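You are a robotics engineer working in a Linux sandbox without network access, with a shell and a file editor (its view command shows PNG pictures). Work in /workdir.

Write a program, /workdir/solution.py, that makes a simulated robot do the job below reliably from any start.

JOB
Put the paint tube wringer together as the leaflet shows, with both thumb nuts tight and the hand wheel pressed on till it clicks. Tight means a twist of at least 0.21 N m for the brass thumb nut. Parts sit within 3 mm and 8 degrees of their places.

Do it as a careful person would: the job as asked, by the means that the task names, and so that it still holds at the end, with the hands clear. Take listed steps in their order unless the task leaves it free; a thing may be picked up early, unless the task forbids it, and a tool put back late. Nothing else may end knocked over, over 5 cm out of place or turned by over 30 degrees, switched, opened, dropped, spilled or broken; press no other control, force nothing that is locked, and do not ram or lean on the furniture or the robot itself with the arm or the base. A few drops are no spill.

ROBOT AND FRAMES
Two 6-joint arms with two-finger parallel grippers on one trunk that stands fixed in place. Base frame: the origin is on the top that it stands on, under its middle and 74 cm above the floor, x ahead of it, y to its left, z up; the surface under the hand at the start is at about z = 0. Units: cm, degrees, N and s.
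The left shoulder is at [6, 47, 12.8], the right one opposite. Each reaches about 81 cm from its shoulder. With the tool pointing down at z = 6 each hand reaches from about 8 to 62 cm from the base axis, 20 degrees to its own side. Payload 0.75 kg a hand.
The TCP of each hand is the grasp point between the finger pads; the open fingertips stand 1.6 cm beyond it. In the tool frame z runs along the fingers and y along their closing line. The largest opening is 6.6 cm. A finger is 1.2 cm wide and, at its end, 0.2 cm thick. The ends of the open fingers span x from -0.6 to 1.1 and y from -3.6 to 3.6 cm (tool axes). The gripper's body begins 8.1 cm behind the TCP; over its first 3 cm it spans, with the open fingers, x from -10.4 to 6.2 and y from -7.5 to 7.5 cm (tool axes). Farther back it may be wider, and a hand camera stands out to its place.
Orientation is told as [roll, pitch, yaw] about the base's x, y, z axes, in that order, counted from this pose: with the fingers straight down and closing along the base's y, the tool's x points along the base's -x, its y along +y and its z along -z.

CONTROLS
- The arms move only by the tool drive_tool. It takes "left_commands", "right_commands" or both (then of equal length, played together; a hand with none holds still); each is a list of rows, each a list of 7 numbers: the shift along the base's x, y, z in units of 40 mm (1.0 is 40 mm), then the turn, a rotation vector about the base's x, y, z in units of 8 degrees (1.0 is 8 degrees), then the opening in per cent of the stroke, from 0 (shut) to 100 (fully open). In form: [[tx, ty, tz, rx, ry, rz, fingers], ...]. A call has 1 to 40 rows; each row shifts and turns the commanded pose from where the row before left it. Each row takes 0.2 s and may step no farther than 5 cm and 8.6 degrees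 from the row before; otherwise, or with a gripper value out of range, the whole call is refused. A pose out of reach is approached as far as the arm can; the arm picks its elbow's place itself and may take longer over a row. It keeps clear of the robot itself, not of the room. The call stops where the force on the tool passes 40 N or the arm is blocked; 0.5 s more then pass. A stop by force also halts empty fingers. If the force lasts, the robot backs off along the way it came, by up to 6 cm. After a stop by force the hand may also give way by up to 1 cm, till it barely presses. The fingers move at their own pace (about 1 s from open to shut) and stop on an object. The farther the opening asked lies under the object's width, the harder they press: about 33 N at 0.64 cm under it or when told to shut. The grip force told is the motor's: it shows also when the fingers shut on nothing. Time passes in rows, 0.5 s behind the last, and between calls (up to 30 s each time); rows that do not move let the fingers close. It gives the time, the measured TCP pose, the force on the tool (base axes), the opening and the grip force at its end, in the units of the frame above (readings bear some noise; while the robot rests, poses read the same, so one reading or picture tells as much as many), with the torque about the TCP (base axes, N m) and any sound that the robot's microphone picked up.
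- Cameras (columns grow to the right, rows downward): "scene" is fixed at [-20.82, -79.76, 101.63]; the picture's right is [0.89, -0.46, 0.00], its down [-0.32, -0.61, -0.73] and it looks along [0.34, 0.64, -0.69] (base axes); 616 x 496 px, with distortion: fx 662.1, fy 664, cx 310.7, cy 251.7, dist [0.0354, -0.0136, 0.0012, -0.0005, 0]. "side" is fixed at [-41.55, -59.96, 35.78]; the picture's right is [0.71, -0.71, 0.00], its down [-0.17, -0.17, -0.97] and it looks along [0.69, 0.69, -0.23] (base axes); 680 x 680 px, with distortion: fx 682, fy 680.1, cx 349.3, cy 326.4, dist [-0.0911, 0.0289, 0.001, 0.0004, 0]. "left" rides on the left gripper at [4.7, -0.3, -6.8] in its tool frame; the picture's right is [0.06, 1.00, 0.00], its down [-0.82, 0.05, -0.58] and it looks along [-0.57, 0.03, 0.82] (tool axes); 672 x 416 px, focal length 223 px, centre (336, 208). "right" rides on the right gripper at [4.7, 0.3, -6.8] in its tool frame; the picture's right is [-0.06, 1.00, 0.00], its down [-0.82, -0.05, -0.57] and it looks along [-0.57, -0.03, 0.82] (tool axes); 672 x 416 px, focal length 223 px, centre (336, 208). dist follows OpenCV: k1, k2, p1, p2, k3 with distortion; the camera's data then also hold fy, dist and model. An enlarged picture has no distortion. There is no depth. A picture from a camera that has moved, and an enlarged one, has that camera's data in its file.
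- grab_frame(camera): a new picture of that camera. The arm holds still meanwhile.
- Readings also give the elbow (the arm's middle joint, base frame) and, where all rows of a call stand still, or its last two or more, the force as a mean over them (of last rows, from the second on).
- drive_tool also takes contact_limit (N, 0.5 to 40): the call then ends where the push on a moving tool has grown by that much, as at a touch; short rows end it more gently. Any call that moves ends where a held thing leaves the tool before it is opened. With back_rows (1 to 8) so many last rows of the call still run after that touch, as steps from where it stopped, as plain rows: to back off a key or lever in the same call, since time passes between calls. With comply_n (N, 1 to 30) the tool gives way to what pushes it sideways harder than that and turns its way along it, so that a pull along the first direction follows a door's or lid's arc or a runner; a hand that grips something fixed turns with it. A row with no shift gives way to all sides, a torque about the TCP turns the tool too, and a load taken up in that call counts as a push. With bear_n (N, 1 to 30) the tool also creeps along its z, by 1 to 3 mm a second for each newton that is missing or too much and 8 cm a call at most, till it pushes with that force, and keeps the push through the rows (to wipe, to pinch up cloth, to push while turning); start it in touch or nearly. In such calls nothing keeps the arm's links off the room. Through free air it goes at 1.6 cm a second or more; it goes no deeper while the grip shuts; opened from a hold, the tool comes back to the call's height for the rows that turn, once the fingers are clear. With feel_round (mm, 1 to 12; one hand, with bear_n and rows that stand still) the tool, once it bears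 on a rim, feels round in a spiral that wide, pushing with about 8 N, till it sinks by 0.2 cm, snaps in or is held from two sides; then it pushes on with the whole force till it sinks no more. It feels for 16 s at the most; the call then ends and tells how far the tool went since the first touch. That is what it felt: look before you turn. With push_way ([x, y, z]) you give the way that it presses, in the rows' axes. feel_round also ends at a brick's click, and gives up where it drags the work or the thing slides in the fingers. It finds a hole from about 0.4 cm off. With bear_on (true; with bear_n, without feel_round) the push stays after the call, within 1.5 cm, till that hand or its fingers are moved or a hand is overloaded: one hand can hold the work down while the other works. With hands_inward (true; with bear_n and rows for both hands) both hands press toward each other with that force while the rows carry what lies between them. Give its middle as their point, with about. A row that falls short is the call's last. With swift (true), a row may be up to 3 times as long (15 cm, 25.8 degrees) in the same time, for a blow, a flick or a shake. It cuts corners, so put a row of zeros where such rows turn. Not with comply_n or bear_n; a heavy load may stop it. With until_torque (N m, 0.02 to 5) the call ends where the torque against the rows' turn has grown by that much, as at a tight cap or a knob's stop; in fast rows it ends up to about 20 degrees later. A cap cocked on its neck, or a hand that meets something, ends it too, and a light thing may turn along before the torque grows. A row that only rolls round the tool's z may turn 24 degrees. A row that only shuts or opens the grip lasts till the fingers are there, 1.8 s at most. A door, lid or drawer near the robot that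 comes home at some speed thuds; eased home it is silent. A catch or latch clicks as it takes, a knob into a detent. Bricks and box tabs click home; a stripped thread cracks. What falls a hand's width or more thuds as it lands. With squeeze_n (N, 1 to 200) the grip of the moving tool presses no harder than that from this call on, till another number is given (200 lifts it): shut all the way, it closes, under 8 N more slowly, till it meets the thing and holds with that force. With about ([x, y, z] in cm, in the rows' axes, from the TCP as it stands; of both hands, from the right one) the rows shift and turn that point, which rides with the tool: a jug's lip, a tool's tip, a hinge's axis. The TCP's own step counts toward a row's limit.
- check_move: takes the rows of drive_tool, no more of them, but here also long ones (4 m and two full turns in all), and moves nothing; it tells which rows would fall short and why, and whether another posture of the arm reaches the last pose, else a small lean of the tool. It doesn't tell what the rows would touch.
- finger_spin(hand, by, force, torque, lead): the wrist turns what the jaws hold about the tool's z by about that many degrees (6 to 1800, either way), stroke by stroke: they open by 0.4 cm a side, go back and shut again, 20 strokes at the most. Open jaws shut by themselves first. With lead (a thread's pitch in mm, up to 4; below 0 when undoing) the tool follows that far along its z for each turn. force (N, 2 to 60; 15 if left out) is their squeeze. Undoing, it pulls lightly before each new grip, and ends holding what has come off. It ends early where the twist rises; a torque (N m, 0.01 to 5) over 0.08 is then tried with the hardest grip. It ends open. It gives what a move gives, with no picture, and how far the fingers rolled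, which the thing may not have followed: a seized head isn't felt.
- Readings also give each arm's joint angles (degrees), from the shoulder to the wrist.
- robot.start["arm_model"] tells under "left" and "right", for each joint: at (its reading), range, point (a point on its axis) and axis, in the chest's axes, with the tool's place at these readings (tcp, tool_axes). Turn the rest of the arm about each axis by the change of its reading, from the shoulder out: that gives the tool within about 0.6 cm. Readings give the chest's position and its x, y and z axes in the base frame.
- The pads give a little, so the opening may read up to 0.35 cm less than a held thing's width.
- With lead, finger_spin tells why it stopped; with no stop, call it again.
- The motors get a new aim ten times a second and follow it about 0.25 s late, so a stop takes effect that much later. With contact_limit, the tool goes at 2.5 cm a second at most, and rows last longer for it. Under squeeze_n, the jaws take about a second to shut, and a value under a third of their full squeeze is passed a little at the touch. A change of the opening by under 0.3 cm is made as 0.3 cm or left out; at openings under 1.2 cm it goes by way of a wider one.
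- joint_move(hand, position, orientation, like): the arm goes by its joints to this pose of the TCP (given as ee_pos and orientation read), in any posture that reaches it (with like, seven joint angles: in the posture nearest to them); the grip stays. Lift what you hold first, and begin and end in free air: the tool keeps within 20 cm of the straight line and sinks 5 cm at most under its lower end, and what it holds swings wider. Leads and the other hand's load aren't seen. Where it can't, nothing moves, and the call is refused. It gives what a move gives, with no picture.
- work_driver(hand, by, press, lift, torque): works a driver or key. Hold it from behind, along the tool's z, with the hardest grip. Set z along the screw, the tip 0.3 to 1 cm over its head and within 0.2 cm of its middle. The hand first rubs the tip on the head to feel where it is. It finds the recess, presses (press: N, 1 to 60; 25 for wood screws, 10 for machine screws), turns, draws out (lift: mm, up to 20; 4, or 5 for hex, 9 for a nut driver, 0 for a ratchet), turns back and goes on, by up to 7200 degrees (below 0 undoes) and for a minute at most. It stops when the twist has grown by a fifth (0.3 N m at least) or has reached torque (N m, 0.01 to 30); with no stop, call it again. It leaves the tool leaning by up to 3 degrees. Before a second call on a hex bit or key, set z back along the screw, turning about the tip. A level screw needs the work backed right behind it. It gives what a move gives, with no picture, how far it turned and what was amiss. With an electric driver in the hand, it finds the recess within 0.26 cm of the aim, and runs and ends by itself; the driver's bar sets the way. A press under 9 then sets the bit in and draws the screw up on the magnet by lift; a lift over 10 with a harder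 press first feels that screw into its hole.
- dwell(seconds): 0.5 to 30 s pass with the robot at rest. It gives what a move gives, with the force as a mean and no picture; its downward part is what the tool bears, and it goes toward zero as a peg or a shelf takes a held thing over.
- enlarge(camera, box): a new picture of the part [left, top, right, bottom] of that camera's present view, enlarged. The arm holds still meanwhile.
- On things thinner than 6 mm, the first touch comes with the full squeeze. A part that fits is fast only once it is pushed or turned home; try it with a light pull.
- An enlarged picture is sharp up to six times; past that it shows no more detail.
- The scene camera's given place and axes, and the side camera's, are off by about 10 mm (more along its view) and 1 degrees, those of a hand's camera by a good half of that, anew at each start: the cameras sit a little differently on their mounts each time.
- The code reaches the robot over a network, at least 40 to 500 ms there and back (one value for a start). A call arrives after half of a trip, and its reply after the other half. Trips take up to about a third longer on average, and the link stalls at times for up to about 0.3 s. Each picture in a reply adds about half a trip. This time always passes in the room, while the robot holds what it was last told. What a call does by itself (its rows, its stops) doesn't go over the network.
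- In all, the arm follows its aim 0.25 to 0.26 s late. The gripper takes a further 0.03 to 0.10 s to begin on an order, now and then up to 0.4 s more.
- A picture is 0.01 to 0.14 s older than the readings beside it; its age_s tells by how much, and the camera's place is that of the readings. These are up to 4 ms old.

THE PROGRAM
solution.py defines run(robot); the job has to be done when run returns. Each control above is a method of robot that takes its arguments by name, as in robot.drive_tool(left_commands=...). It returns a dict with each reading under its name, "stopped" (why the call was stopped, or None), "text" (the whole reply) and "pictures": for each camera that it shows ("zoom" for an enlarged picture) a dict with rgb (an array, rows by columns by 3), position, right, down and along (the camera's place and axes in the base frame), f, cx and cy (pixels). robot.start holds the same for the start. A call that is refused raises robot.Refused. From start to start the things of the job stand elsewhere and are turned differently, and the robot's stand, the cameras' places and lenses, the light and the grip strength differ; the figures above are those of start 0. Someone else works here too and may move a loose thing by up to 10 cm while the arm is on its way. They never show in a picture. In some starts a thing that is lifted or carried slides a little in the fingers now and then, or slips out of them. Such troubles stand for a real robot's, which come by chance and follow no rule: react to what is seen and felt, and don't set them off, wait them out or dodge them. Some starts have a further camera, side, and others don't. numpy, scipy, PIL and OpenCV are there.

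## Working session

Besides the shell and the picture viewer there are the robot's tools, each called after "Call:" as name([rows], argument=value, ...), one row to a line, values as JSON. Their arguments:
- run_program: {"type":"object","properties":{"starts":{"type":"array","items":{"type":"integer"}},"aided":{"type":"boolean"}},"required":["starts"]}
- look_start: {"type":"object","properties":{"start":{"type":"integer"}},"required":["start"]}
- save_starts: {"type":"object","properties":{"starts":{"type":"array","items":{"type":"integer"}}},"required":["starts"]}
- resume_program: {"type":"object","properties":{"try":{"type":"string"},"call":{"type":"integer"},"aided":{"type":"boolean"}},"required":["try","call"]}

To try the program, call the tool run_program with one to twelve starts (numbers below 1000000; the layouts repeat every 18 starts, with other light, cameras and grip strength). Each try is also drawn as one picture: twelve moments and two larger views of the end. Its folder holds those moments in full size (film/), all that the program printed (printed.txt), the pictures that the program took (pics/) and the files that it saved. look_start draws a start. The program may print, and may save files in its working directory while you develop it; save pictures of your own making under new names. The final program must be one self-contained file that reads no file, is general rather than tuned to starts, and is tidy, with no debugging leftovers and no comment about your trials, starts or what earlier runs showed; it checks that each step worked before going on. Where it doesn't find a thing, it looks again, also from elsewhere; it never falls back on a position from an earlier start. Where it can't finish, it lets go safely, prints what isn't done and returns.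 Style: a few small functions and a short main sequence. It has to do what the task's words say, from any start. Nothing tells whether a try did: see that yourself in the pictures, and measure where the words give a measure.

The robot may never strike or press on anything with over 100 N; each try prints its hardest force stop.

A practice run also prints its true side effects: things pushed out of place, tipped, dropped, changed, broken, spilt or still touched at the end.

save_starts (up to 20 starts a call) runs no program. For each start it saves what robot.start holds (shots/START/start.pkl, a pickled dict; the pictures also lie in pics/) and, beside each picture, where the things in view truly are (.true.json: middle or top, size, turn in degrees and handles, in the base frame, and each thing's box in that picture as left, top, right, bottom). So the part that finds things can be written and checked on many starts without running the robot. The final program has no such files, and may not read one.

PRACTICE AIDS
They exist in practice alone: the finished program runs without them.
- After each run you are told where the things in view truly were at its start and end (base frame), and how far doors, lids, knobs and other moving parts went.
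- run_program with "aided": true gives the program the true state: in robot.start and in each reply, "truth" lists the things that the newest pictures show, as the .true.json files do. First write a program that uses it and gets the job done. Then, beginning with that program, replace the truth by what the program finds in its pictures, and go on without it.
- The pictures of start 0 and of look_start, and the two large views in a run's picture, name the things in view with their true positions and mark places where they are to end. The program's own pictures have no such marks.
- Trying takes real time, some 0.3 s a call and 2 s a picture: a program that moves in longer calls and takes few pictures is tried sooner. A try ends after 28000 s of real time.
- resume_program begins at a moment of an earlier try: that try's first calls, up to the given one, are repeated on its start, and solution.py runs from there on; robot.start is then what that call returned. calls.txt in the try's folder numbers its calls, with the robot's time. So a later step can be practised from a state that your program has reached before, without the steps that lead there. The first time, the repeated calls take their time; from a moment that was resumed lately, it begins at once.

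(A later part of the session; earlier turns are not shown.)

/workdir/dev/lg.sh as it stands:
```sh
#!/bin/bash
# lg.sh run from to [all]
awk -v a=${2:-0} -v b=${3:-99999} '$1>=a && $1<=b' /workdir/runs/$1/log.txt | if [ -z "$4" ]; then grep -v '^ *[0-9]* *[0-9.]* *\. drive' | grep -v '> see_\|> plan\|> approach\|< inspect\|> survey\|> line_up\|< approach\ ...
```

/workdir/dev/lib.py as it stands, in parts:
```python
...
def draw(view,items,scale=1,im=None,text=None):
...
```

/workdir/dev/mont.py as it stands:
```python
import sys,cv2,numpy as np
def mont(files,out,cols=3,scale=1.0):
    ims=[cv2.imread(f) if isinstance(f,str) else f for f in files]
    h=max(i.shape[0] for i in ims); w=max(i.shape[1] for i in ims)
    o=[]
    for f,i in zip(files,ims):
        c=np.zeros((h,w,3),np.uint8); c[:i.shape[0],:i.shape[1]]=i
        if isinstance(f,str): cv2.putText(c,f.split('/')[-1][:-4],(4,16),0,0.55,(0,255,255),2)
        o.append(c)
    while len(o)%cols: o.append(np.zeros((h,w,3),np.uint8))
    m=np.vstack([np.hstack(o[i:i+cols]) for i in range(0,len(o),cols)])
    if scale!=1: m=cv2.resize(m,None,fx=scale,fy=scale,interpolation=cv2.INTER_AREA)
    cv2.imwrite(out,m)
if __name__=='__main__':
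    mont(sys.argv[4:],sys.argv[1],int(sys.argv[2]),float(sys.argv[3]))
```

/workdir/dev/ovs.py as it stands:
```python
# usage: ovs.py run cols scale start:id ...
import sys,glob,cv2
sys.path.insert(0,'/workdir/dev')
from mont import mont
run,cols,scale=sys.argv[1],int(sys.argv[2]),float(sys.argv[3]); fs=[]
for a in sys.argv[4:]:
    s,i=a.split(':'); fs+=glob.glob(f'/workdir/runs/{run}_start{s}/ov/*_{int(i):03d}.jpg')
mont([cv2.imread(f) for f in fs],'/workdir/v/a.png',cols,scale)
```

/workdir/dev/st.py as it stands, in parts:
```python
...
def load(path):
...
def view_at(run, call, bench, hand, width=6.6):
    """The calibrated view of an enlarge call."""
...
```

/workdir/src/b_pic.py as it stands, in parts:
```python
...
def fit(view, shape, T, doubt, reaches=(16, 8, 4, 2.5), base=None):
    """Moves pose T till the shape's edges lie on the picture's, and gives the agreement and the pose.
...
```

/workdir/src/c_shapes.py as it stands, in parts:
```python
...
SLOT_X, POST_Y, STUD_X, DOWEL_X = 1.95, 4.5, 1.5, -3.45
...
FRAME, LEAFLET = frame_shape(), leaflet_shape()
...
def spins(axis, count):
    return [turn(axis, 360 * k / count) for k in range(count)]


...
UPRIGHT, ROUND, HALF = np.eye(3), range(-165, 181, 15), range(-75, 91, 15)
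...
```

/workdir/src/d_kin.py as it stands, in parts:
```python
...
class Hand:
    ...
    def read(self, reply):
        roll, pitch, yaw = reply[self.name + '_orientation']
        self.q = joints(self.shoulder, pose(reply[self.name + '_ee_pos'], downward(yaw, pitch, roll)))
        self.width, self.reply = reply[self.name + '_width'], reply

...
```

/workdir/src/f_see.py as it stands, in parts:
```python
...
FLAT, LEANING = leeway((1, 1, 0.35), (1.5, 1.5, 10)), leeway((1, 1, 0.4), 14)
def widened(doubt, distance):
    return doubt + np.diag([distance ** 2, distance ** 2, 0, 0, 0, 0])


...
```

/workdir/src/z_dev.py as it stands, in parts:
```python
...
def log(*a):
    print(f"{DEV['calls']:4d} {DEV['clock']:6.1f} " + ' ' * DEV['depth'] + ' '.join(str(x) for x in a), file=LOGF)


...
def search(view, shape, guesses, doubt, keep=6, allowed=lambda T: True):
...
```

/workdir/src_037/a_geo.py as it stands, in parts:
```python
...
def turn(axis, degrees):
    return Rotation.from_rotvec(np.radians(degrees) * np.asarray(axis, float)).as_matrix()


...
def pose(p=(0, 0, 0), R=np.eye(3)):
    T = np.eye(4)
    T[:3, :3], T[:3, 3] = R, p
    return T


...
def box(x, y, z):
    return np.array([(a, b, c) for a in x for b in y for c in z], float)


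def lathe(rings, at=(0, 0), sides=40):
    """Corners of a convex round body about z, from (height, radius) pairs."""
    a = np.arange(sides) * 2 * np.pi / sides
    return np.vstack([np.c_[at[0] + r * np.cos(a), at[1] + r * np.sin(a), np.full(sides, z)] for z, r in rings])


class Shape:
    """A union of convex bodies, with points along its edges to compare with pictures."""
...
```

View /workdir/v/a.png

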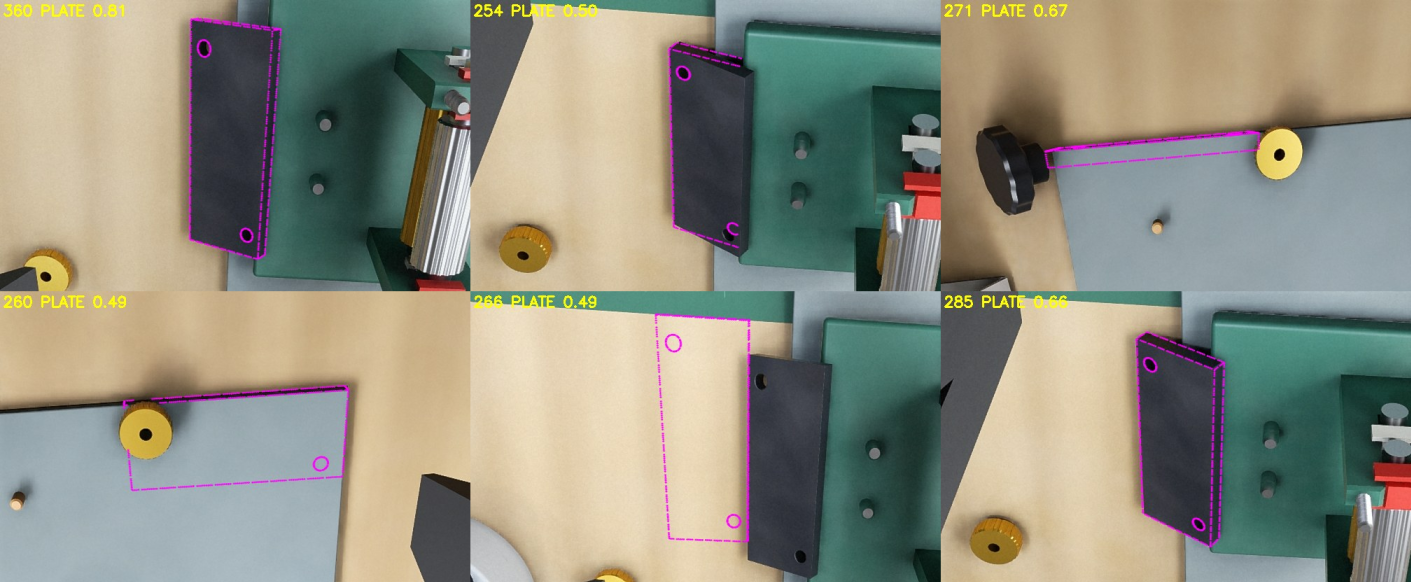

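```bash
cd /workdir && dev/lg.sh 040_start39 425 500 | head -90
```

```text
 426 974.8 > inspect right thumb nut [12.02 -6.09 0.79]
 427 974.8 see NUT 0.77 [12.11 -6.11 0.77] rot [-0.2 0.1 0.3] true [12.3, -6.1, 0.7] yaw -99.0 tilt 0 #237
 427 974.8 see NUT 0.78 [12.1 -6.11 0.79] rot [ -0.4 -0.6 -148.4] true [12.3, -6.1, 0.7] yaw -99.0 tilt 0 #238
 427 974.8 < set_down None cpu 3.2
 427 974.8 < plan (left,grip(w2.77 z[ 0. 0. -1.] p[0. 0. 1.25] True),[12.11 -6.11 0.77],None) cpu 2.0
 429 991.1 > inspect left thumb nut [12.11 -6.11 0.77]
 430 991.1 see NUT 0.64 [12.18 -6.34 0.75] rot [ 0.4 0.7 -2.7] true [12.3, -6.1, 0.7] yaw -99.0 tilt 0 #239
 430 991.1 see NUT 0.64 [12.18 -6.34 0.75] rot [ -0.8 0.7 -166. ] true [12.3, -6.1, 0.7] yaw -99.0 tilt 0 #240
 430 991.1 > grasp left thumb nut grip(w2.77 z[ 0. 0. -1.] p[0. 0. 1.25] True) [12.18 -6.34 0.75]
 432 994.9 see NUT 0.66 [12.19 -6.33 0.72] rot [ 0.5 0.5 15.3] true [12.3, -6.1, 0.7] yaw -99.0 tilt 0 #241
 434 997.8 nudge [-0.23 -0.14 0. ] -> [ 0.09 0.06 -0. ] 2 calls
 438 1001.8 see NUT 0.57 [12.22 -6.58 4.66] rot [ 0.6 0.8 13.7] true [12.3, -6.3, 4.6] yaw -99.0 tilt 0 #242
 438 1001.8 see NUT 0.57 [12.22 -6.58 4.66] rot [ 0.5 0.9 13.6] true [12.3, -6.3, 4.6] yaw -99.0 tilt 0 #243
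 438 1001.8 see NUT 0.57 [12.22 -6.58 4.66] rot [ 0.5 0.9 13.5] true [12.3, -6.3, 4.6] yaw -99.0 tilt 0 #244
 438 1001.8 < see_held 0.02 cpu 2.0
 439 1006.2 CHECKPOINT mishap thumb nut
 439 1006.2 > recover thumb nut
 444 1014.9 > check left thumb nut grip(w2.77 z[ 0. 0. -1.] p[0. 0. 1.25] True)
 445 1014.9 see FRAME 0.46 [24. 4.48 -0.05] rot [-0.3 0.5 3.4] true [24.2, 4.6, 6.5] yaw -87.0 tilt 0 #245
 445 1014.9 see BRIDGED 0.69 [24.02 4.5 -0.01] rot [0.4 0.3 3.3] #246
 446 1014.9 see NUT 0.13 [24.16 9.14 12.11] rot [-0.3 -0.4 3. ] true [28.0, 0.3, 12.0] yaw 63.0 tilt 0 #247
 446 1014.9 < check False cpu 2.1
 447 1024.9 > check left thumb nut grip(w2.77 z[ 0. 0. -1.] p[0. 0. 1.25] True)
 448 1024.9 see FRAME 0.44 [24.44 4.47 0.36] rot [ 0.5 -1.1 3.1] true [24.2, 4.6, 6.5] yaw -87.0 tilt 0 #248
 448 1024.9 see BRIDGED 0.73 [24.31 4.55 -0.07] rot [ 0.7 -0.6 3.1] #249
 449 1024.9 see NUT 0.11 [24.4 8.84 11.77] rot [ 2.2 -0.8 3.3] true [28.0, 0.3, 12.0] yaw 63.0 tilt 0 #250
 449 1024.9 < check False cpu 1.6
 449 1024.9 < recover None cpu 3.8
 449 1024.9 CHECKPOINT before thumb nut
 449 1024.9 > fetch thumb nut
 451 1035.2 > inspect left thumb nut [53.5 15.39 1.17]
 452 1035.2 see NUT 0.45 [52.84 15.03 1.31] rot [87.5 16.6 16.8] true [28.0, 0.3, 12.0] yaw 63.0 tilt 0 #251
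 452 1035.2 see NUT 0.38 [52.56 15.73 1.22] rot [ 64. -10.8 -12. ] true [28.0, 0.3, 12.0] yaw 63.0 tilt 0 #252
 452 1035.2 > inspect left thumb nut [45.34 18.88 1.17]
 453 1035.2 see NUT 0.28 [46.99 18.35 1.5 ] rot [ 87.8 -19.8 -20. ] true [28.0, 0.3, 12.0] yaw 63.0 tilt 0 #253
 453 1035.2 see NUT 0.40 [43.72 19.92 1.39] rot [51.6 49.5 79.2] true [28.0, 0.3, 12.0] yaw 63.0 tilt 0 #254
 453 1035.2 > inspect left thumb nut [19.4 18.55 0.71]
 454 1035.2 see NUT 0.21 [19.61 19.6 1.66] rot [89.5 0.4 0.2] true [28.0, 0.3, 12.0] yaw 63.0 tilt 0 #255
 454 1035.2 see NUT 0.24 [19.74 20.13 1.81] rot [62.7 -2.2 0.6] true [28.0, 0.3, 12.0] yaw 63.0 tilt 0 #256
 456 1052.3 > inspect right thumb nut [10.39 -8.77 0.28]
 457 1052.3 see NUT 0.63 [10.38 -8.85 0.63] rot [-179.3 0.7 2.1] true [10.5, -8.5, 0.7] yaw -4.0 tilt 180 #257
 457 1052.3 see NUT 0.59 [10.44 -8.89 0.38] rot [-3.8 -3.7 -2.2] true [10.5, -8.5, 0.7] yaw -4.0 tilt 180 #258
 457 1052.3 < survey None cpu 20.1
 457 1052.3 < plan (left,grip(w2.77 z[0. 0. 1.] p[ 0. -0. -1.1] False),[10.38 -8.85 0.63],[12. -6. 0.7]) cpu 3.7
 459 1073.3 > inspect left thumb nut [10.38 -8.85 0.63]
 460 1073.3 see NUT 0.58 [10.38 -8.81 0.41] rot [-0.5 1. 0.1] true [10.5, -8.5, 0.7] yaw -4.0 tilt 180 #259
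 460 1073.3 see NUT 0.59 [10.38 -8.81 0.42] rot [-0.8 1.2 -2.8] true [10.5, -8.5, 0.7] yaw -4.0 tilt 180 #260
 460 1073.3 < plan (left,grip(w2.77 z[ 0. 0. -1.] p[0. 0. 1.5] True),[10.38 -8.81 0.41],None) cpu 1.6
 461 1083.4 > inspect left thumb nut [10.38 -8.81 0.41]
 462 1083.4 see NUT 0.56 [10.37 -8.79 0.37] rot [ 0.7 0.6 -2.6] true [10.5, -8.5, 0.7] yaw -4.0 tilt 180 #261
 462 1083.4 see NUT 0.56 [10.38 -8.78 0.38] rot [0.9 0.4 1. ] true [10.5, -8.5, 0.7] yaw -4.0 tilt 180 #262
 462 1083.4 > grasp left thumb nut grip(w2.77 z[ 0. 0. -1.] p[0. 0. 1.5] True) [10.37 -8.79 0.37]
 464 1087.0 see NUT 0.53 [10.38 -8.8 0.39] rot [ 0.8 0.7 -0.2] true [10.5, -8.5, 0.7] yaw -4.0 tilt 180 #263
 468 1091.5 see NUT 0.54 [10.31 -9.13 4.19] rot [ 0. 0.4 -1.7] true [10.4, -8.8, 4.6] yaw -5.0 tilt 180 #264
 468 1091.5 see NUT 0.54 [10.31 -9.13 4.19] rot [ 0.1 0.4 -2.3] true [10.4, -8.8, 4.6] yaw -5.0 tilt 180 #265
 468 1091.5 see NUT 0.54 [10.31 -9.13 4.19] rot [ 0.1 0.4 -2.5] true [10.4, -8.8, 4.6] yaw -5.0 tilt 180 #266
 468 1091.5 < see_held 0.07 cpu 2.4
 469 1098.0 CHECKPOINT holding thumb nut
 469 1098.0 > slide_in left
 471 1099.6 see NUT 0.51 [24.27 8.96 15.57] rot [ 0.6 -0.3 0. ] true [24.4, 9.1, 16.0] yaw -2.0 tilt 179 #267
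 471 1099.6 see NUT 0.51 [24.27 8.96 15.57] rot [ 0.6 -0.3 0. ] true [24.4, 9.1, 16.0] yaw -2.0 tilt 179 #268
 471 1099.6 see NUT 0.51 [24.27 8.96 15.58] rot [ 0.7 -0.3 -0.2] true [24.4, 9.1, 16.0] yaw -2.0 tilt 179 #269
 471 1099.6 < see_held 0.02 cpu 2.0
 472 1099.6 see FRAME 0.44 [24.04 4.42 0.06] rot [0.5 0.4 3.4] true [24.2, 4.6, 6.5] yaw -87.0 tilt 0 #270
 472 1099.6 see BRIDGED 0.72 [24.03 4.41 0.06] rot [0.3 0.3 3.3] #271
 474 1104.6 see NUT 0.55 [24.28 8.93 13.75] rot [ 1.1 0.2 -0.5] true [24.5, 9.0, 14.2] yaw -2.0 tilt 180 #272
 474 1104.6 see NUT 0.55 [24.28 8.93 13.75] rot [ 1. 0.2 -0.2] true [24.5, 9.0, 14.2] yaw -2.0 tilt 180 #273
 474 1104.6 see NUT 0.55 [24.29 8.93 13.75] rot [ 1.1 0.2 -1.2] true [24.5, 9.0, 14.2] yaw -2.0 tilt 180 #274
 474 1104.6 < see_held 0.03 cpu 2.4
 475 1104.6 see FRAME 0.40 [24.01 4.44 0.14] rot [-0. -0.1 2.8] true [24.2, 4.6, 6.5] yaw -87.0 tilt 0 #275
 475 1104.6 see BRIDGED 0.73 [24.02 4.42 0.08] rot [0.3 0.3 3.3] #276
 478 1112.4 nudge [ 0.01 -0.07 -0. ] -> [-0.01 0.01 0. ] 3 calls
 478 1112.4 > creep_in left
 479 1116.2 bear 5 [ 0.01 -0.03 1.63] [ 0.6 -0.2 -0. ] -> [ 0.01 0.02 -0.5 ] [-0.2 -0.6 -0. ] F [0.76, -2.04, 6.81] 
 480 1116.2 see NUT 0.51 [24.29 8.91 11.6 ] rot [0.6 0.1 0.2] true [24.4, 9.0, 12.0] yaw -2.0 tilt 180 #277
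 480 1116.2 see NUT 0.51 [24.29 8.91 11.61] rot [ 0.7 0.2 -1.9] true [24.4, 9.0, 12.0] yaw -2.0 tilt 180 #278
 480 1116.2 see NUT 0.51 [24.29 8.91 11.6 ] rot [0.6 0.2 0.6] true [24.4, 9.0, 12.0] yaw -2.0 tilt 180 #279
 480 1116.2 < see_held 0.01 cpu 1.9
 481 1116.2 see FRAME 0.44 [24.1 4.43 0.05] rot [0.1 0.6 4.1] true [24.2, 4.6, 6.5] yaw -87.0 tilt 0 #280
 481 1116.2 see BRIDGED 0.72 [24.05 4.45 0.03] rot [0.3 0.3 3.2] #281
 481 1116.2 < creep_in True cpu 3.3
 481 1116.2 < slide_in None cpu 10.5
 483 1123.0 > check left thumb nut grip(w2.77 z[ 0. 0. -1.] p[0. 0. 1.5] True)
 484 1123.0 see FRAME 0.38 [24.05 4.5 0.09] rot [0.1 0. 3.2] true [24.2, 4.6, 6.5] yaw -87.0 tilt 0 #282
 484 1123.0 see BRIDGED 0.69 [24.03 4.49 0. ] rot [0.3 0.3 3.3] #283
 485 1123.0 see NUT 0.66 [24.24 9.03 11.52] rot [1.2 0.9 3.5] true [24.4, 9.0, 12.0] yaw -2.0 tilt 180 #284
 485 1123.0 < check True cpu 2.3
 485 1123.0 CHECKPOINT on stud thumb nut
 485 1123.0 > tighten thumb nut
 485 1123.0 > reach_nut left thumb nut
```

```bash
cd /workdir && python3 dev/ovs.py 040 2 1 36:151 36:153 36:154 36:148
```

```text
(no output)
```

View /workdir/v/a.png

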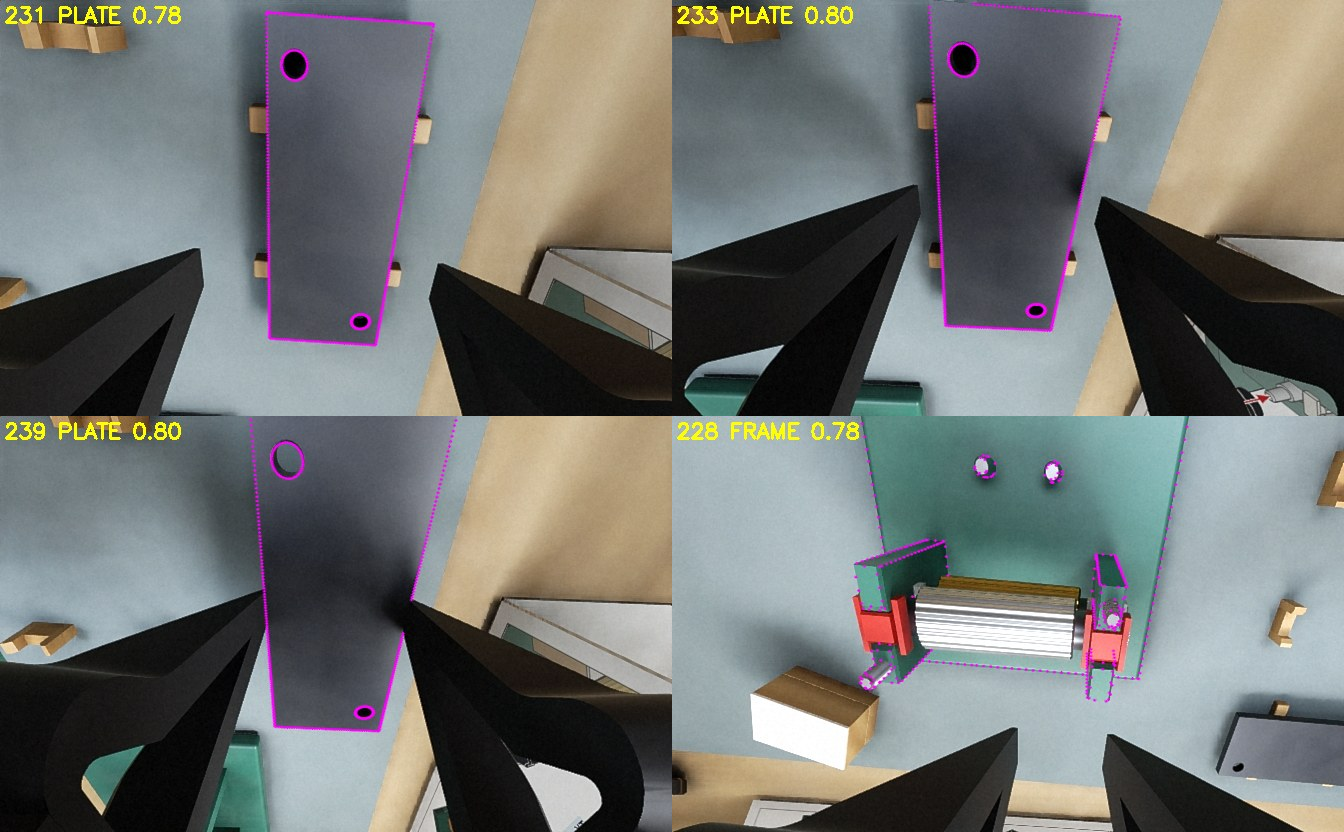

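```bash
cd /workdir/dev && cat > n1.py <<'EOF'
from st import *
b=load('040_start39/ck_449.pkl')
L,R=b.hands['left'],b.hands['right']
def nshape(k):
    bodies = [lathe([(-0.7, 0.99), (-0.3, 0.99)]), lathe([(-0.3, 1.32), (-0.2, 1.385), (0.6, 1.385), (0.7, 1.33)])]
    return Shape(bodies, 0.06, holes=[((0, 0, 0.7 * s), 0.32, s) for s in (1, -1)]*k)
S={k:nshape(k) for k in (1,2,3,4)}
ims=[]
for call,h,w,p in [(457,R,3.8,[10.38,-8.85,.63]),(460,L,3.8,[10.38,-8.81,.7]),(462,L,3.8,[10.38,-8.8,.7]),(464,L,3.8,[10.38,-8.8,.7]),(468,L,2.7,[10.31,-9.13,4.55]),(474,L,2.7,[24.28,8.93,14.1]),(485,L,4.3,[24.24,9.03,11.9]),
                   (427,R,3.8,[12.11,-6.11,.77]),(430,L,3.8,[12.18,-6.34,.75]),(432,L,3.8,[12.19,-6.33,.72]),(438,L,2.7,[12.22,-6.58,4.66])]:
    v,tool=view_at('040_start39',call,b,h,w)
    out=[]
    for k,s in S.items():
        r=[search(v,s,[pose(p,Rr@H) for H in spins(Z,2)],widened(FLAT,0.5)) for Rr in (UPRIGHT,turn(X,180))]
        out.append(f'{r[0][0]:.2f}/{r[1][0]:.2f}')
        if k==3: rr=r
    print(call,out,rr[0][1][2,3].round(2),rr[1][1][2,3].round(2))
    if call in (460,464,468,438):
        ims+= [v.rgb[...,::-1],draw(v,[(S[3],rr[0][1])]),draw(v,[(S[3],rr[1][1])])]
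mont(ims,'/workdir/v/a.png',3,0.7)
EOF
python3 n1.py
```

```text
457 ['0.61/0.63', '0.53/0.62', '0.50/0.62', '0.53/0.63'] 0.54 0.69
460 ['0.58/0.57', '0.54/0.57', '0.51/0.57', '0.49/0.57'] 0.52 0.87
462 ['0.56/0.55', '0.52/0.56', '0.49/0.56', '0.46/0.56'] 0.42 0.78
464 ['0.53/0.53', '0.49/0.50', '0.45/0.50', '0.36/0.49'] 0.48 0.85
468 ['0.54/0.53', '0.51/0.50', '0.48/0.53', '0.46/0.56'] 4.35 4.7
474 ['0.55/0.57', '0.52/0.52', '0.50/0.51', '0.49/0.53'] 13.86 14.21
485 ['0.66/0.64', '0.65/0.66', '0.64/0.68', '0.63/0.69'] 11.73 12.08
427 ['0.77/0.44', '0.80/0.40', '0.83/0.41', '0.84/0.43'] 0.91 1.29
430 ['0.64/0.39', '0.68/0.36', '0.71/0.41', '0.73/0.43'] 0.87 1.24
432 ['0.67/0.45', '0.68/0.42', '0.70/0.40', '0.71/0.45'] 0.85 0.96
438 ['0.58/0.41', '0.55/0.38', '0.53/0.35', '0.51/0.29'] 4.77 5.14
```

View /workdir/v/a.png

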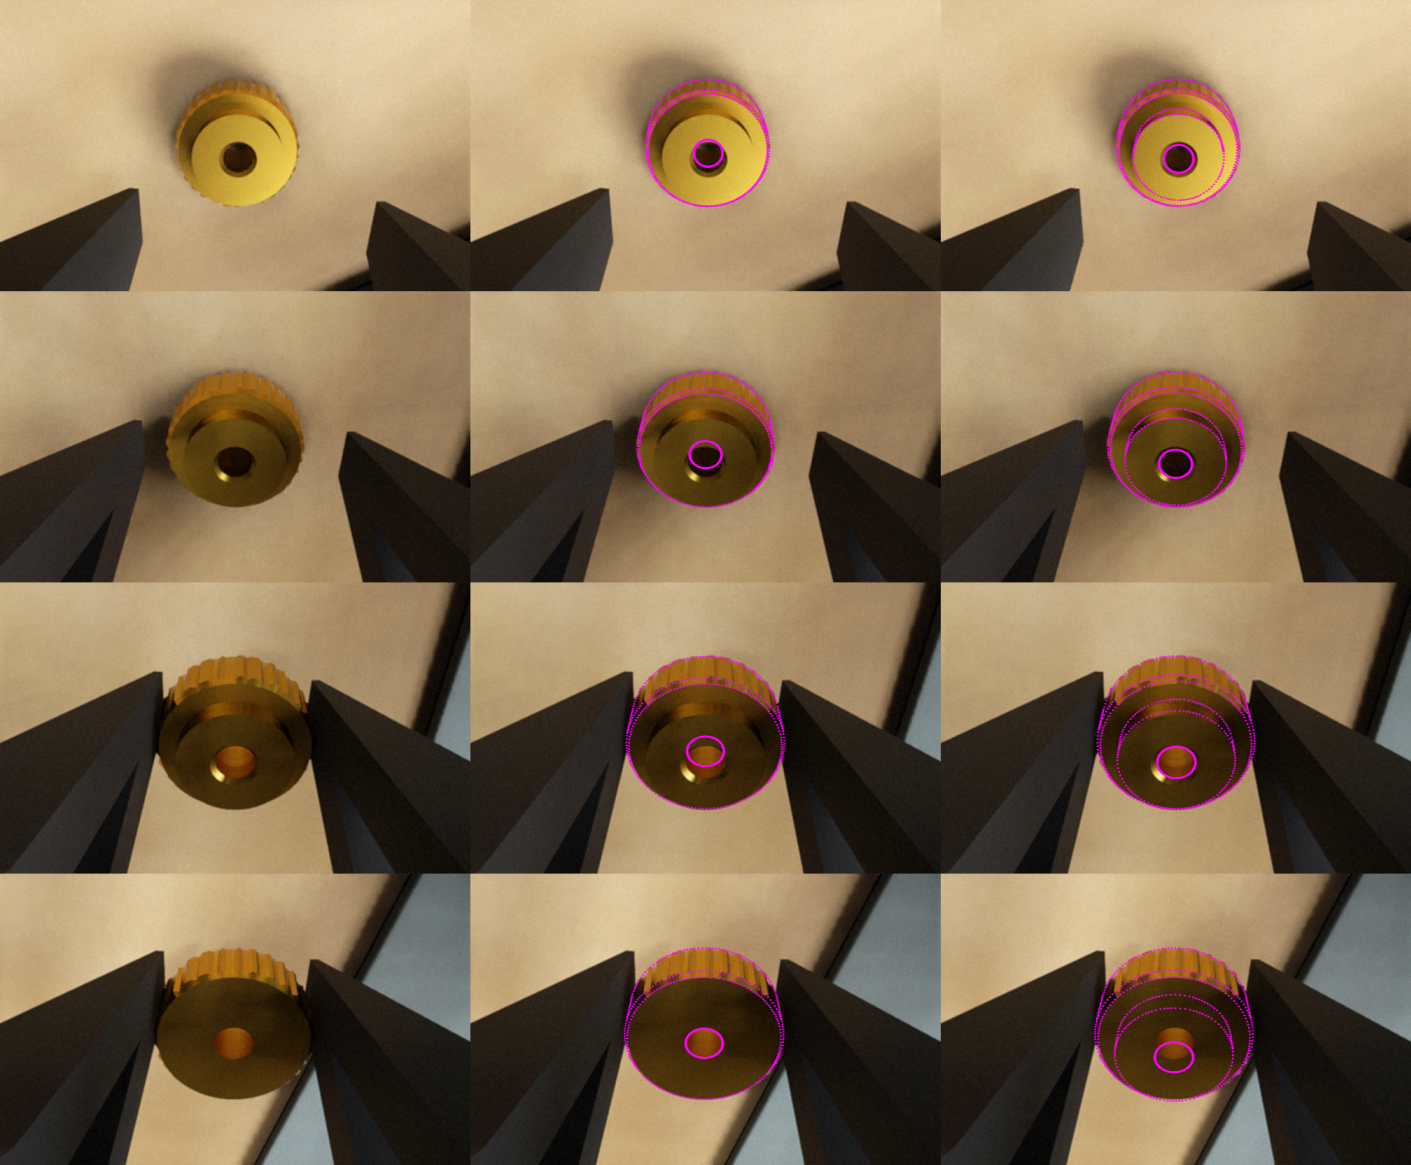

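```bash
cd /workdir/dev && cat > n2.py <<'EOF'
from st import *
b=load('040_start39/ck_449.pkl')
L,R=b.hands['left'],b.hands['right']
def nshape(rh=0.99,zh=-0.3,ru=1.32,rc=0.32,zb=-0.7,k=1,ro=1.385):
    bodies = [lathe([(zb, rh), (zh, rh)]), lathe([(zh, ru), (zh+0.1, ro), (0.6, ro), (0.7, 1.33)])]
    return Shape(bodies, 0.06, holes=[((0, 0, 0.7), 0.32, 1),((0,0,zb),rc,-1)]*k)
V=[(view_at('040_start39',call,b,h,w)[0],p) for call,h,w,p in [(457,R,3.8,[10.38,-8.85,.69]),(460,L,3.8,[10.38,-8.81,.8]),(462,L,3.8,[10.38,-8.8,.75]),(464,L,3.8,[10.38,-8.8,.8]),(468,L,2.7,[10.31,-9.13,4.65]),(474,L,2.7,[24.28,8.93,14.15]),(485,L,4.3,[24.24,9.03,12.0])]]
P=[search(v,nshape(),[pose(p,turn(X,180))],widened(FLAT,0.5))[1] for v,p in V]
def score(**k):
    s=nshape(**k)
    return np.array([fit(v,s,T,FLAT,(6,4,2.5,2.5))[0] for (v,_),T in zip(V,P)])
cur=dict(rh=0.99,zh=-0.3,ru=1.32,rc=0.32,zb=-0.7)
for it in range(2):
  for name,vals in dict(rh=[0.99,1.02,1.04,1.06,1.08,1.1],rc=[0.32,0.36,0.38,0.4,0.42],zh=[-0.3,-0.25,-0.2,-0.35],ru=[1.28,1.3,1.32,1.34,1.36],zb=[-0.75,-0.7,-0.65]).items():
    r=[(score(**{**cur,name:x}).mean(),x) for x in vals]
    print(name,[(round(a,3),x) for a,x in r]); cur[name]=max(r)[1]
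print(cur,score(**cur))
s=nshape(**cur)
mont([draw(v,[(s,fit(v,s,T,FLAT,(6,4,2.5,2.5))[1])])[:,130:540] for (v,_),T in zip(V,P)][1:],'/workdir/v/a.png',3,1)
EOF
python3 n2.py
```

```text
rh [(np.float64(0.573), 0.99), (np.float64(0.542), 1.02), (np.float64(0.478), 1.04), (np.float64(0.463), 1.06), (np.float64(0.458), 1.08), (np.float64(0.45), 1.1)]
rc [(np.float64(0.573), 0.32), (np.float64(0.553), 0.36), (np.float64(0.567), 0.38), (np.float64(0.604), 0.4), (np.float64(0.606), 0.42)]
zh [(np.float64(0.606), -0.3), (np.float64(0.586), -0.25), (np.float64(0.53), -0.2), (np.float64(0.56), -0.35)]
ru [(np.float64(0.489), 1.28), (np.float64(0.572), 1.3), (np.float64(0.606), 1.32), (np.float64(0.569), 1.34), (np.float64(0.543), 1.36)]
zb [(np.float64(0.585), -0.75), (np.float64(0.606), -0.7), (np.float64(0.573), -0.65)]
rh [(np.float64(0.606), 0.99), (np.float64(0.59), 1.02), (np.float64(0.524), 1.04), (np.float64(0.507), 1.06), (np.float64(0.5), 1.08), (np.float64(0.5), 1.1)]
rc [(np.float64(0.573), 0.32), (np.float64(0.553), 0.36), (np.float64(0.567), 0.38), (np.float64(0.604), 0.4), (np.float64(0.606), 0.42)]
zh [(np.float64(0.606), -0.3), (np.float64(0.586), -0.25), (np.float64(0.53), -0.2), (np.float64(0.56), -0.35)]
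ru [(np.float64(0.489), 1.28), (np.float64(0.572), 1.3), (np.float64(0.606), 1.32), (np.float64(0.569), 1.34), (np.float64(0.543), 1.36)]
zb [(np.float64(0.585), -0.75), (np.float64(0.606), -0.7), (np.float64(0.573), -0.65)]
{'rh': 0.99, 'zh': -0.3, 'ru': 1.32, 'rc': 0.42, 'zb': -0.7} [0.64 0.6  0.58 0.58 0.56 0.64 0.64]
```

View /workdir/v/a.png

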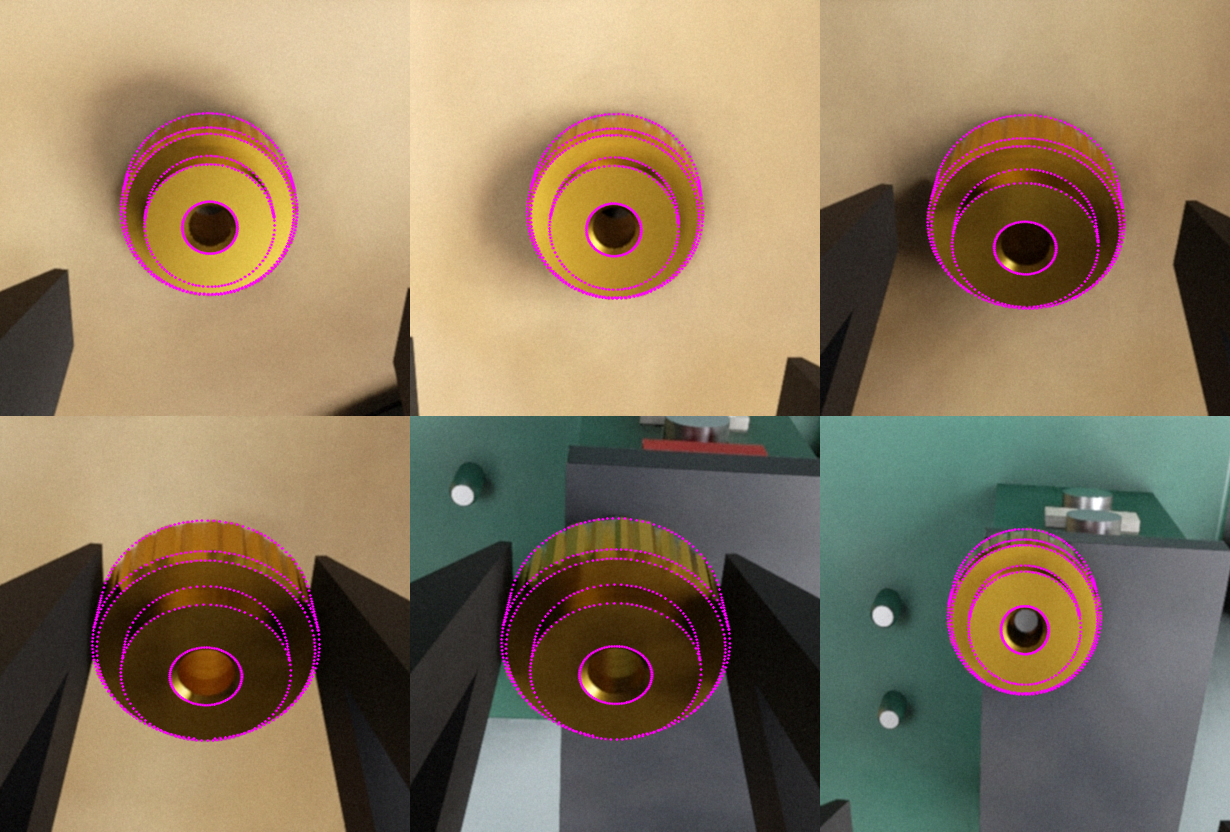

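```bash
cd /workdir/dev && cat > replay.py <<'EOF'
from st import *
import re,os
def sightings(run,names):
    """(call, context, name, agree, T, hand, width, bench) for each logged search."""
    d='/workdir/runs/'+run; cks=sorted(int(f.split('_')[-1][:-4]) for f in glob.glob(d+'/ck_*.pkl'))
    calls={int(l.split()[0]):l for l in open(d+'/calls.txt') if 'enlarge' in l}
    w={'l':6.6,'r':6.6}; stack=[]; last=None
    for l in open(d+'/log.txt'):
        m=re.match(r'\s*(\d+)\s+[\d.]+ (\s*)(.*)',l)
        if not m: continue
        c,depth,t=int(m[1]),len(m[2]),m[3]
        if t.startswith('>'): stack=stack[:depth]+[t.split()[1]]
        k=re.match(r'\. \w+ ([lr]) .* w ([\d.]+)',t)
        if k: w[k[1]]=float(k[2])
        k=re.match(r'see (\w+) ([\d.]+) \[(.*?)\] rot \[(.*?)\](.*)',t)
        if k and k[1] in names and c in calls and last!=(c,k[1]):
            last=(c,k[1])
            T=pose(np.array(k[3].split(),float),Rotation.from_rotvec(np.array(k[4].split(),float),degrees=True).as_matrix())
            tr=re.search(r'true \[(.*?)\]',k[5]); ok=bool(tr) and np.linalg.norm(np.array(tr[1].split(','),float)-T[:3,3])<1.2
            h='left' if 'left' in calls[c] else 'right'
            ck=max([x for x in cks if x<c] or [cks[0]])
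            yield c,stack[depth-1] if 0<depth<=len(stack) else '?',k[1],float(k[2]),T,h,w[h[0]],ck,ok
EOF
cat > n3.py <<'EOF'
from replay import *
def nshape(k):
    bodies = [lathe([(-0.7, 0.99), (-0.3, 0.99)]), lathe([(-0.3, 1.32), (-0.2, 1.385), (0.6, 1.385), (0.7, 1.33)])]
    return Shape(bodies, 0.06, holes=[((0, 0, 0.7), 0.32, 1),((0,0,-0.7),0.41,-1)]*k)
def pshape(k):
    return Shape([box((-2.3, 2.3), (-5.7, 5.7), (-0.4, 0.4))], 0.1, holes=k*[((-s * STUD_X, s * POST_Y, 0.4 * u), 0.375, u) for s in (1, -1) for u in (1, -1)])
S={'NUT':[nshape(1),nshape(2)],'PLATE':[pshape(1),pshape(2)]}
res=collections.defaultdict(list)
for run in sorted(os.listdir('/workdir/runs')):
    if not run.startswith(('040','037')): continue
    nrn=0
    for c,ctx,name,a,T,h,w,ck,ok in sightings(run,S):
        if run=='040_start39' and c>439 or run=='040_start36' and c>241: continue
        if ctx=='reach_nut':
            nrn+=1
            if nrn%3: continue
        if not ok and ctx!='inspect': continue
        b=load(f'{run}/ck_{ck}.pkl'); v,tool=view_at(run,c,b,b.hands[h],round(w,1))
        v.cover+=[(FRAME,b.frame)]
        r=[fit(v,s,T,FLAT,(6,4,2.5,2.5))[0] for s in S[name]]
        f=[search(v,s,[T@pose(R=turn(X,180))],FLAT)[0] for s in S[name]] if ctx=='inspect' and ok else [0,0]
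        res[name,ctx,bool(ok)].append([a,*r,r[0]-f[0],r[1]-f[1]])
for k,r in sorted(res.items()):
    r=np.array(r); print(k,len(r),'min',r.min(0),'p10',np.percentile(r,10,axis=0),'med',np.median(r,0),'max',r.max(0)[:3])
EOF
time python3 n3.py
```

```text
('NUT', 'check', True) 22 min [0.67 0.   0.   0.   0.  ] p10 [0.68 0.   0.   0.   0.  ] med [0.7  0.04 0.04 0.04 0.04] max [0.73 0.25 0.44]
('NUT', 'grasp', True) 38 min [0.64 0.03 0.04 0.03 0.04] p10 [0.66 0.05 0.06 0.05 0.06] med [0.69 0.18 0.16 0.18 0.16] max [0.81 0.8  0.83]
('NUT', 'inspect', False) 86 min [0.17 0.   0.   0.   0.  ] p10 [0.22 0.   0.   0.   0.  ] med [0.28 0.   0.   0.   0.  ] max [0.58 0.46 0.46]
('NUT', 'inspect', True) 92 min [ 0.6   0.    0.   -0.36 -0.33] p10 [ 0.66  0.02  0.02 -0.23 -0.22] med [0.74 0.67 0.71 0.28 0.33] max [0.83 0.83 0.85]
('NUT', 'reach_nut', True) 55 min [0.62 0.   0.   0.   0.  ] p10 [0.64 0.   0.   0.   0.  ] med [0.68 0.05 0.05 0.05 0.05] max [0.72 0.13 0.13]
('NUT', 'see_held', True) 119 min [0.56 0.   0.   0.   0.  ] p10 [0.58 0.   0.   0.   0.  ] med [0.64 0.12 0.13 0.12 0.13] max [0.78 0.77 0.79]
('PLATE', 'check', True) 12 min [0.62 0.01 0.01 0.01 0.01] p10 [0.69 0.01 0.01 0.01 0.01] med [0.75 0.06 0.07 0.06 0.07] max [0.81 0.23 0.38]
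('PLATE', 'grasp', True) 19 min [0.71 0.   0.   0.   0.  ] p10 [0.77 0.   0.   0.   0.  ] med [0.81 0.   0.   0.   0.  ] max [0.9  0.05 0.05]
('PLATE', 'inspect', False) 27 min [0.29 0.   0.   0.   0.  ] p10 [0.3 0.  0.  0.  0. ] med [0.4  0.14 0.13 0.14 0.13] max [0.65 0.77 0.77]
('PLATE', 'inspect', True) 37 min [0.36 0.   0.   0.   0.  ] p10 [0.7 0.  0.  0.  0. ] med [0.77 0.   0.   0.   0.  ] max [0.83 0.   0.  ]
('PLATE', 'see_held', True) 52 min [0.61 0.   0.   0.   0.  ] p10 [0.76 0.   0.   0.   0.  ] med [0.84 0.07 0.07 0.07 0.07] max [0.89 0.31 0.31]
real	1m1.364s
user	1m1.321s
sys	0m0.755s
```

```bash
cd /workdir && grep enlarge runs/040_start40/calls.txt | sed -n '1,3p;60,62p' | cut -c1-200; ls runs/040_start40/pics | head; ls runs/040_start40/pics | grep -c zoom.json; grep -c enlarge runs/040_start40/calls.txt; cat runs/040_start40/pics/001_zoom.json | cut -c1-600
```

```text
2 5.3 s enlarge
4 12.0 s enlarge
6 14.1 s enlarge
109 326.1 s enlarge
114 338.7 s enlarge
115 340.5 s enlarge
000_left.json
000_left.png
000_right.json
000_right.png
000_scene.json
000_scene.png
000_side.json
000_side.png
003_zoom.json
003_zoom.png
173
173cat: runs/040_start40/pics/001_zoom.json: No such file or directory
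```

```bash
cd /workdir/dev && python3 - <<'EOF'
s=open('replay.py').read()
s=s.replace("""            h='left' if 'left' in calls[c] else 'right'
""","""            h={'l':'left','r':'right'}[moved]
""").replace("if k: w[k[1]]=float(k[2])","if k: w[k[1]]=float(k[2]); moved=k[1]")
open('replay.py','w').write(s)
EOF
time python3 n3.py
```

```text
('NUT', 'check', True) 22 min [0.67 0.24 0.23 0.24 0.23] p10 [0.68 0.57 0.62 0.57 0.62] med [0.7  0.69 0.72 0.69 0.72] max [0.73 0.72 0.75]
('NUT', 'grasp', True) 38 min [0.64 0.21 0.18 0.21 0.18] p10 [0.66 0.58 0.59 0.58 0.59] med [0.69 0.69 0.7  0.69 0.7 ] max [0.81 0.8  0.83]
('NUT', 'inspect', False) 86 min [0.17 0.07 0.06 0.07 0.06] p10 [0.22 0.18 0.17 0.18 0.17] med [0.28 0.23 0.24 0.23 0.24] max [0.58 0.46 0.46]
('NUT', 'inspect', True) 92 min [ 0.6   0.13  0.11 -0.26 -0.25] p10 [ 0.66  0.25  0.22 -0.2  -0.2 ] med [0.74 0.72 0.74 0.29 0.35] max [0.83 0.83 0.85]
('NUT', 'reach_nut', True) 55 min [0.62 0.25 0.25 0.25 0.25] p10 [0.64 0.64 0.64 0.64 0.64] med [0.68 0.68 0.7  0.68 0.7 ] max [0.72 0.72 0.75]
('NUT', 'see_held', True) 119 min [0.56 0.14 0.15 0.14 0.15] p10 [0.58 0.29 0.3  0.29 0.3 ] med [0.64 0.62 0.6  0.62 0.6 ] max [0.78 0.77 0.79]
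('PLATE', 'check', True) 12 min [0.62 0.62 0.61 0.62 0.61] p10 [0.69 0.69 0.69 0.69 0.69] med [0.75 0.75 0.76 0.75 0.76] max [0.81 0.83 0.82]
('PLATE', 'grasp', True) 19 min [0.71 0.71 0.72 0.71 0.72] p10 [0.77 0.77 0.78 0.77 0.78] med [0.81 0.81 0.83 0.81 0.83] max [0.9  0.9  0.88]
('PLATE', 'inspect', False) 27 min [0.29 0.14 0.12 0.14 0.12] p10 [0.3 0.2 0.2 0.2 0.2] med [0.4  0.33 0.33 0.33 0.33] max [0.65 0.77 0.77]
('PLATE', 'inspect', True) 37 min [ 0.36  0.52  0.51 -0.03  0.09] p10 [0.7  0.71 0.74 0.18 0.3 ] med [0.77 0.77 0.8  0.19 0.32] max [0.83 0.83 0.85]
('PLATE', 'see_held', True) 52 min [0.61 0.61 0.65 0.61 0.65] p10 [0.76 0.76 0.75 0.76 0.75] med [0.84 0.84 0.84 0.84 0.84] max [0.89 0.89 0.89]
real	1m44.982s
user	1m40.327s
sys	0m0.797s
```

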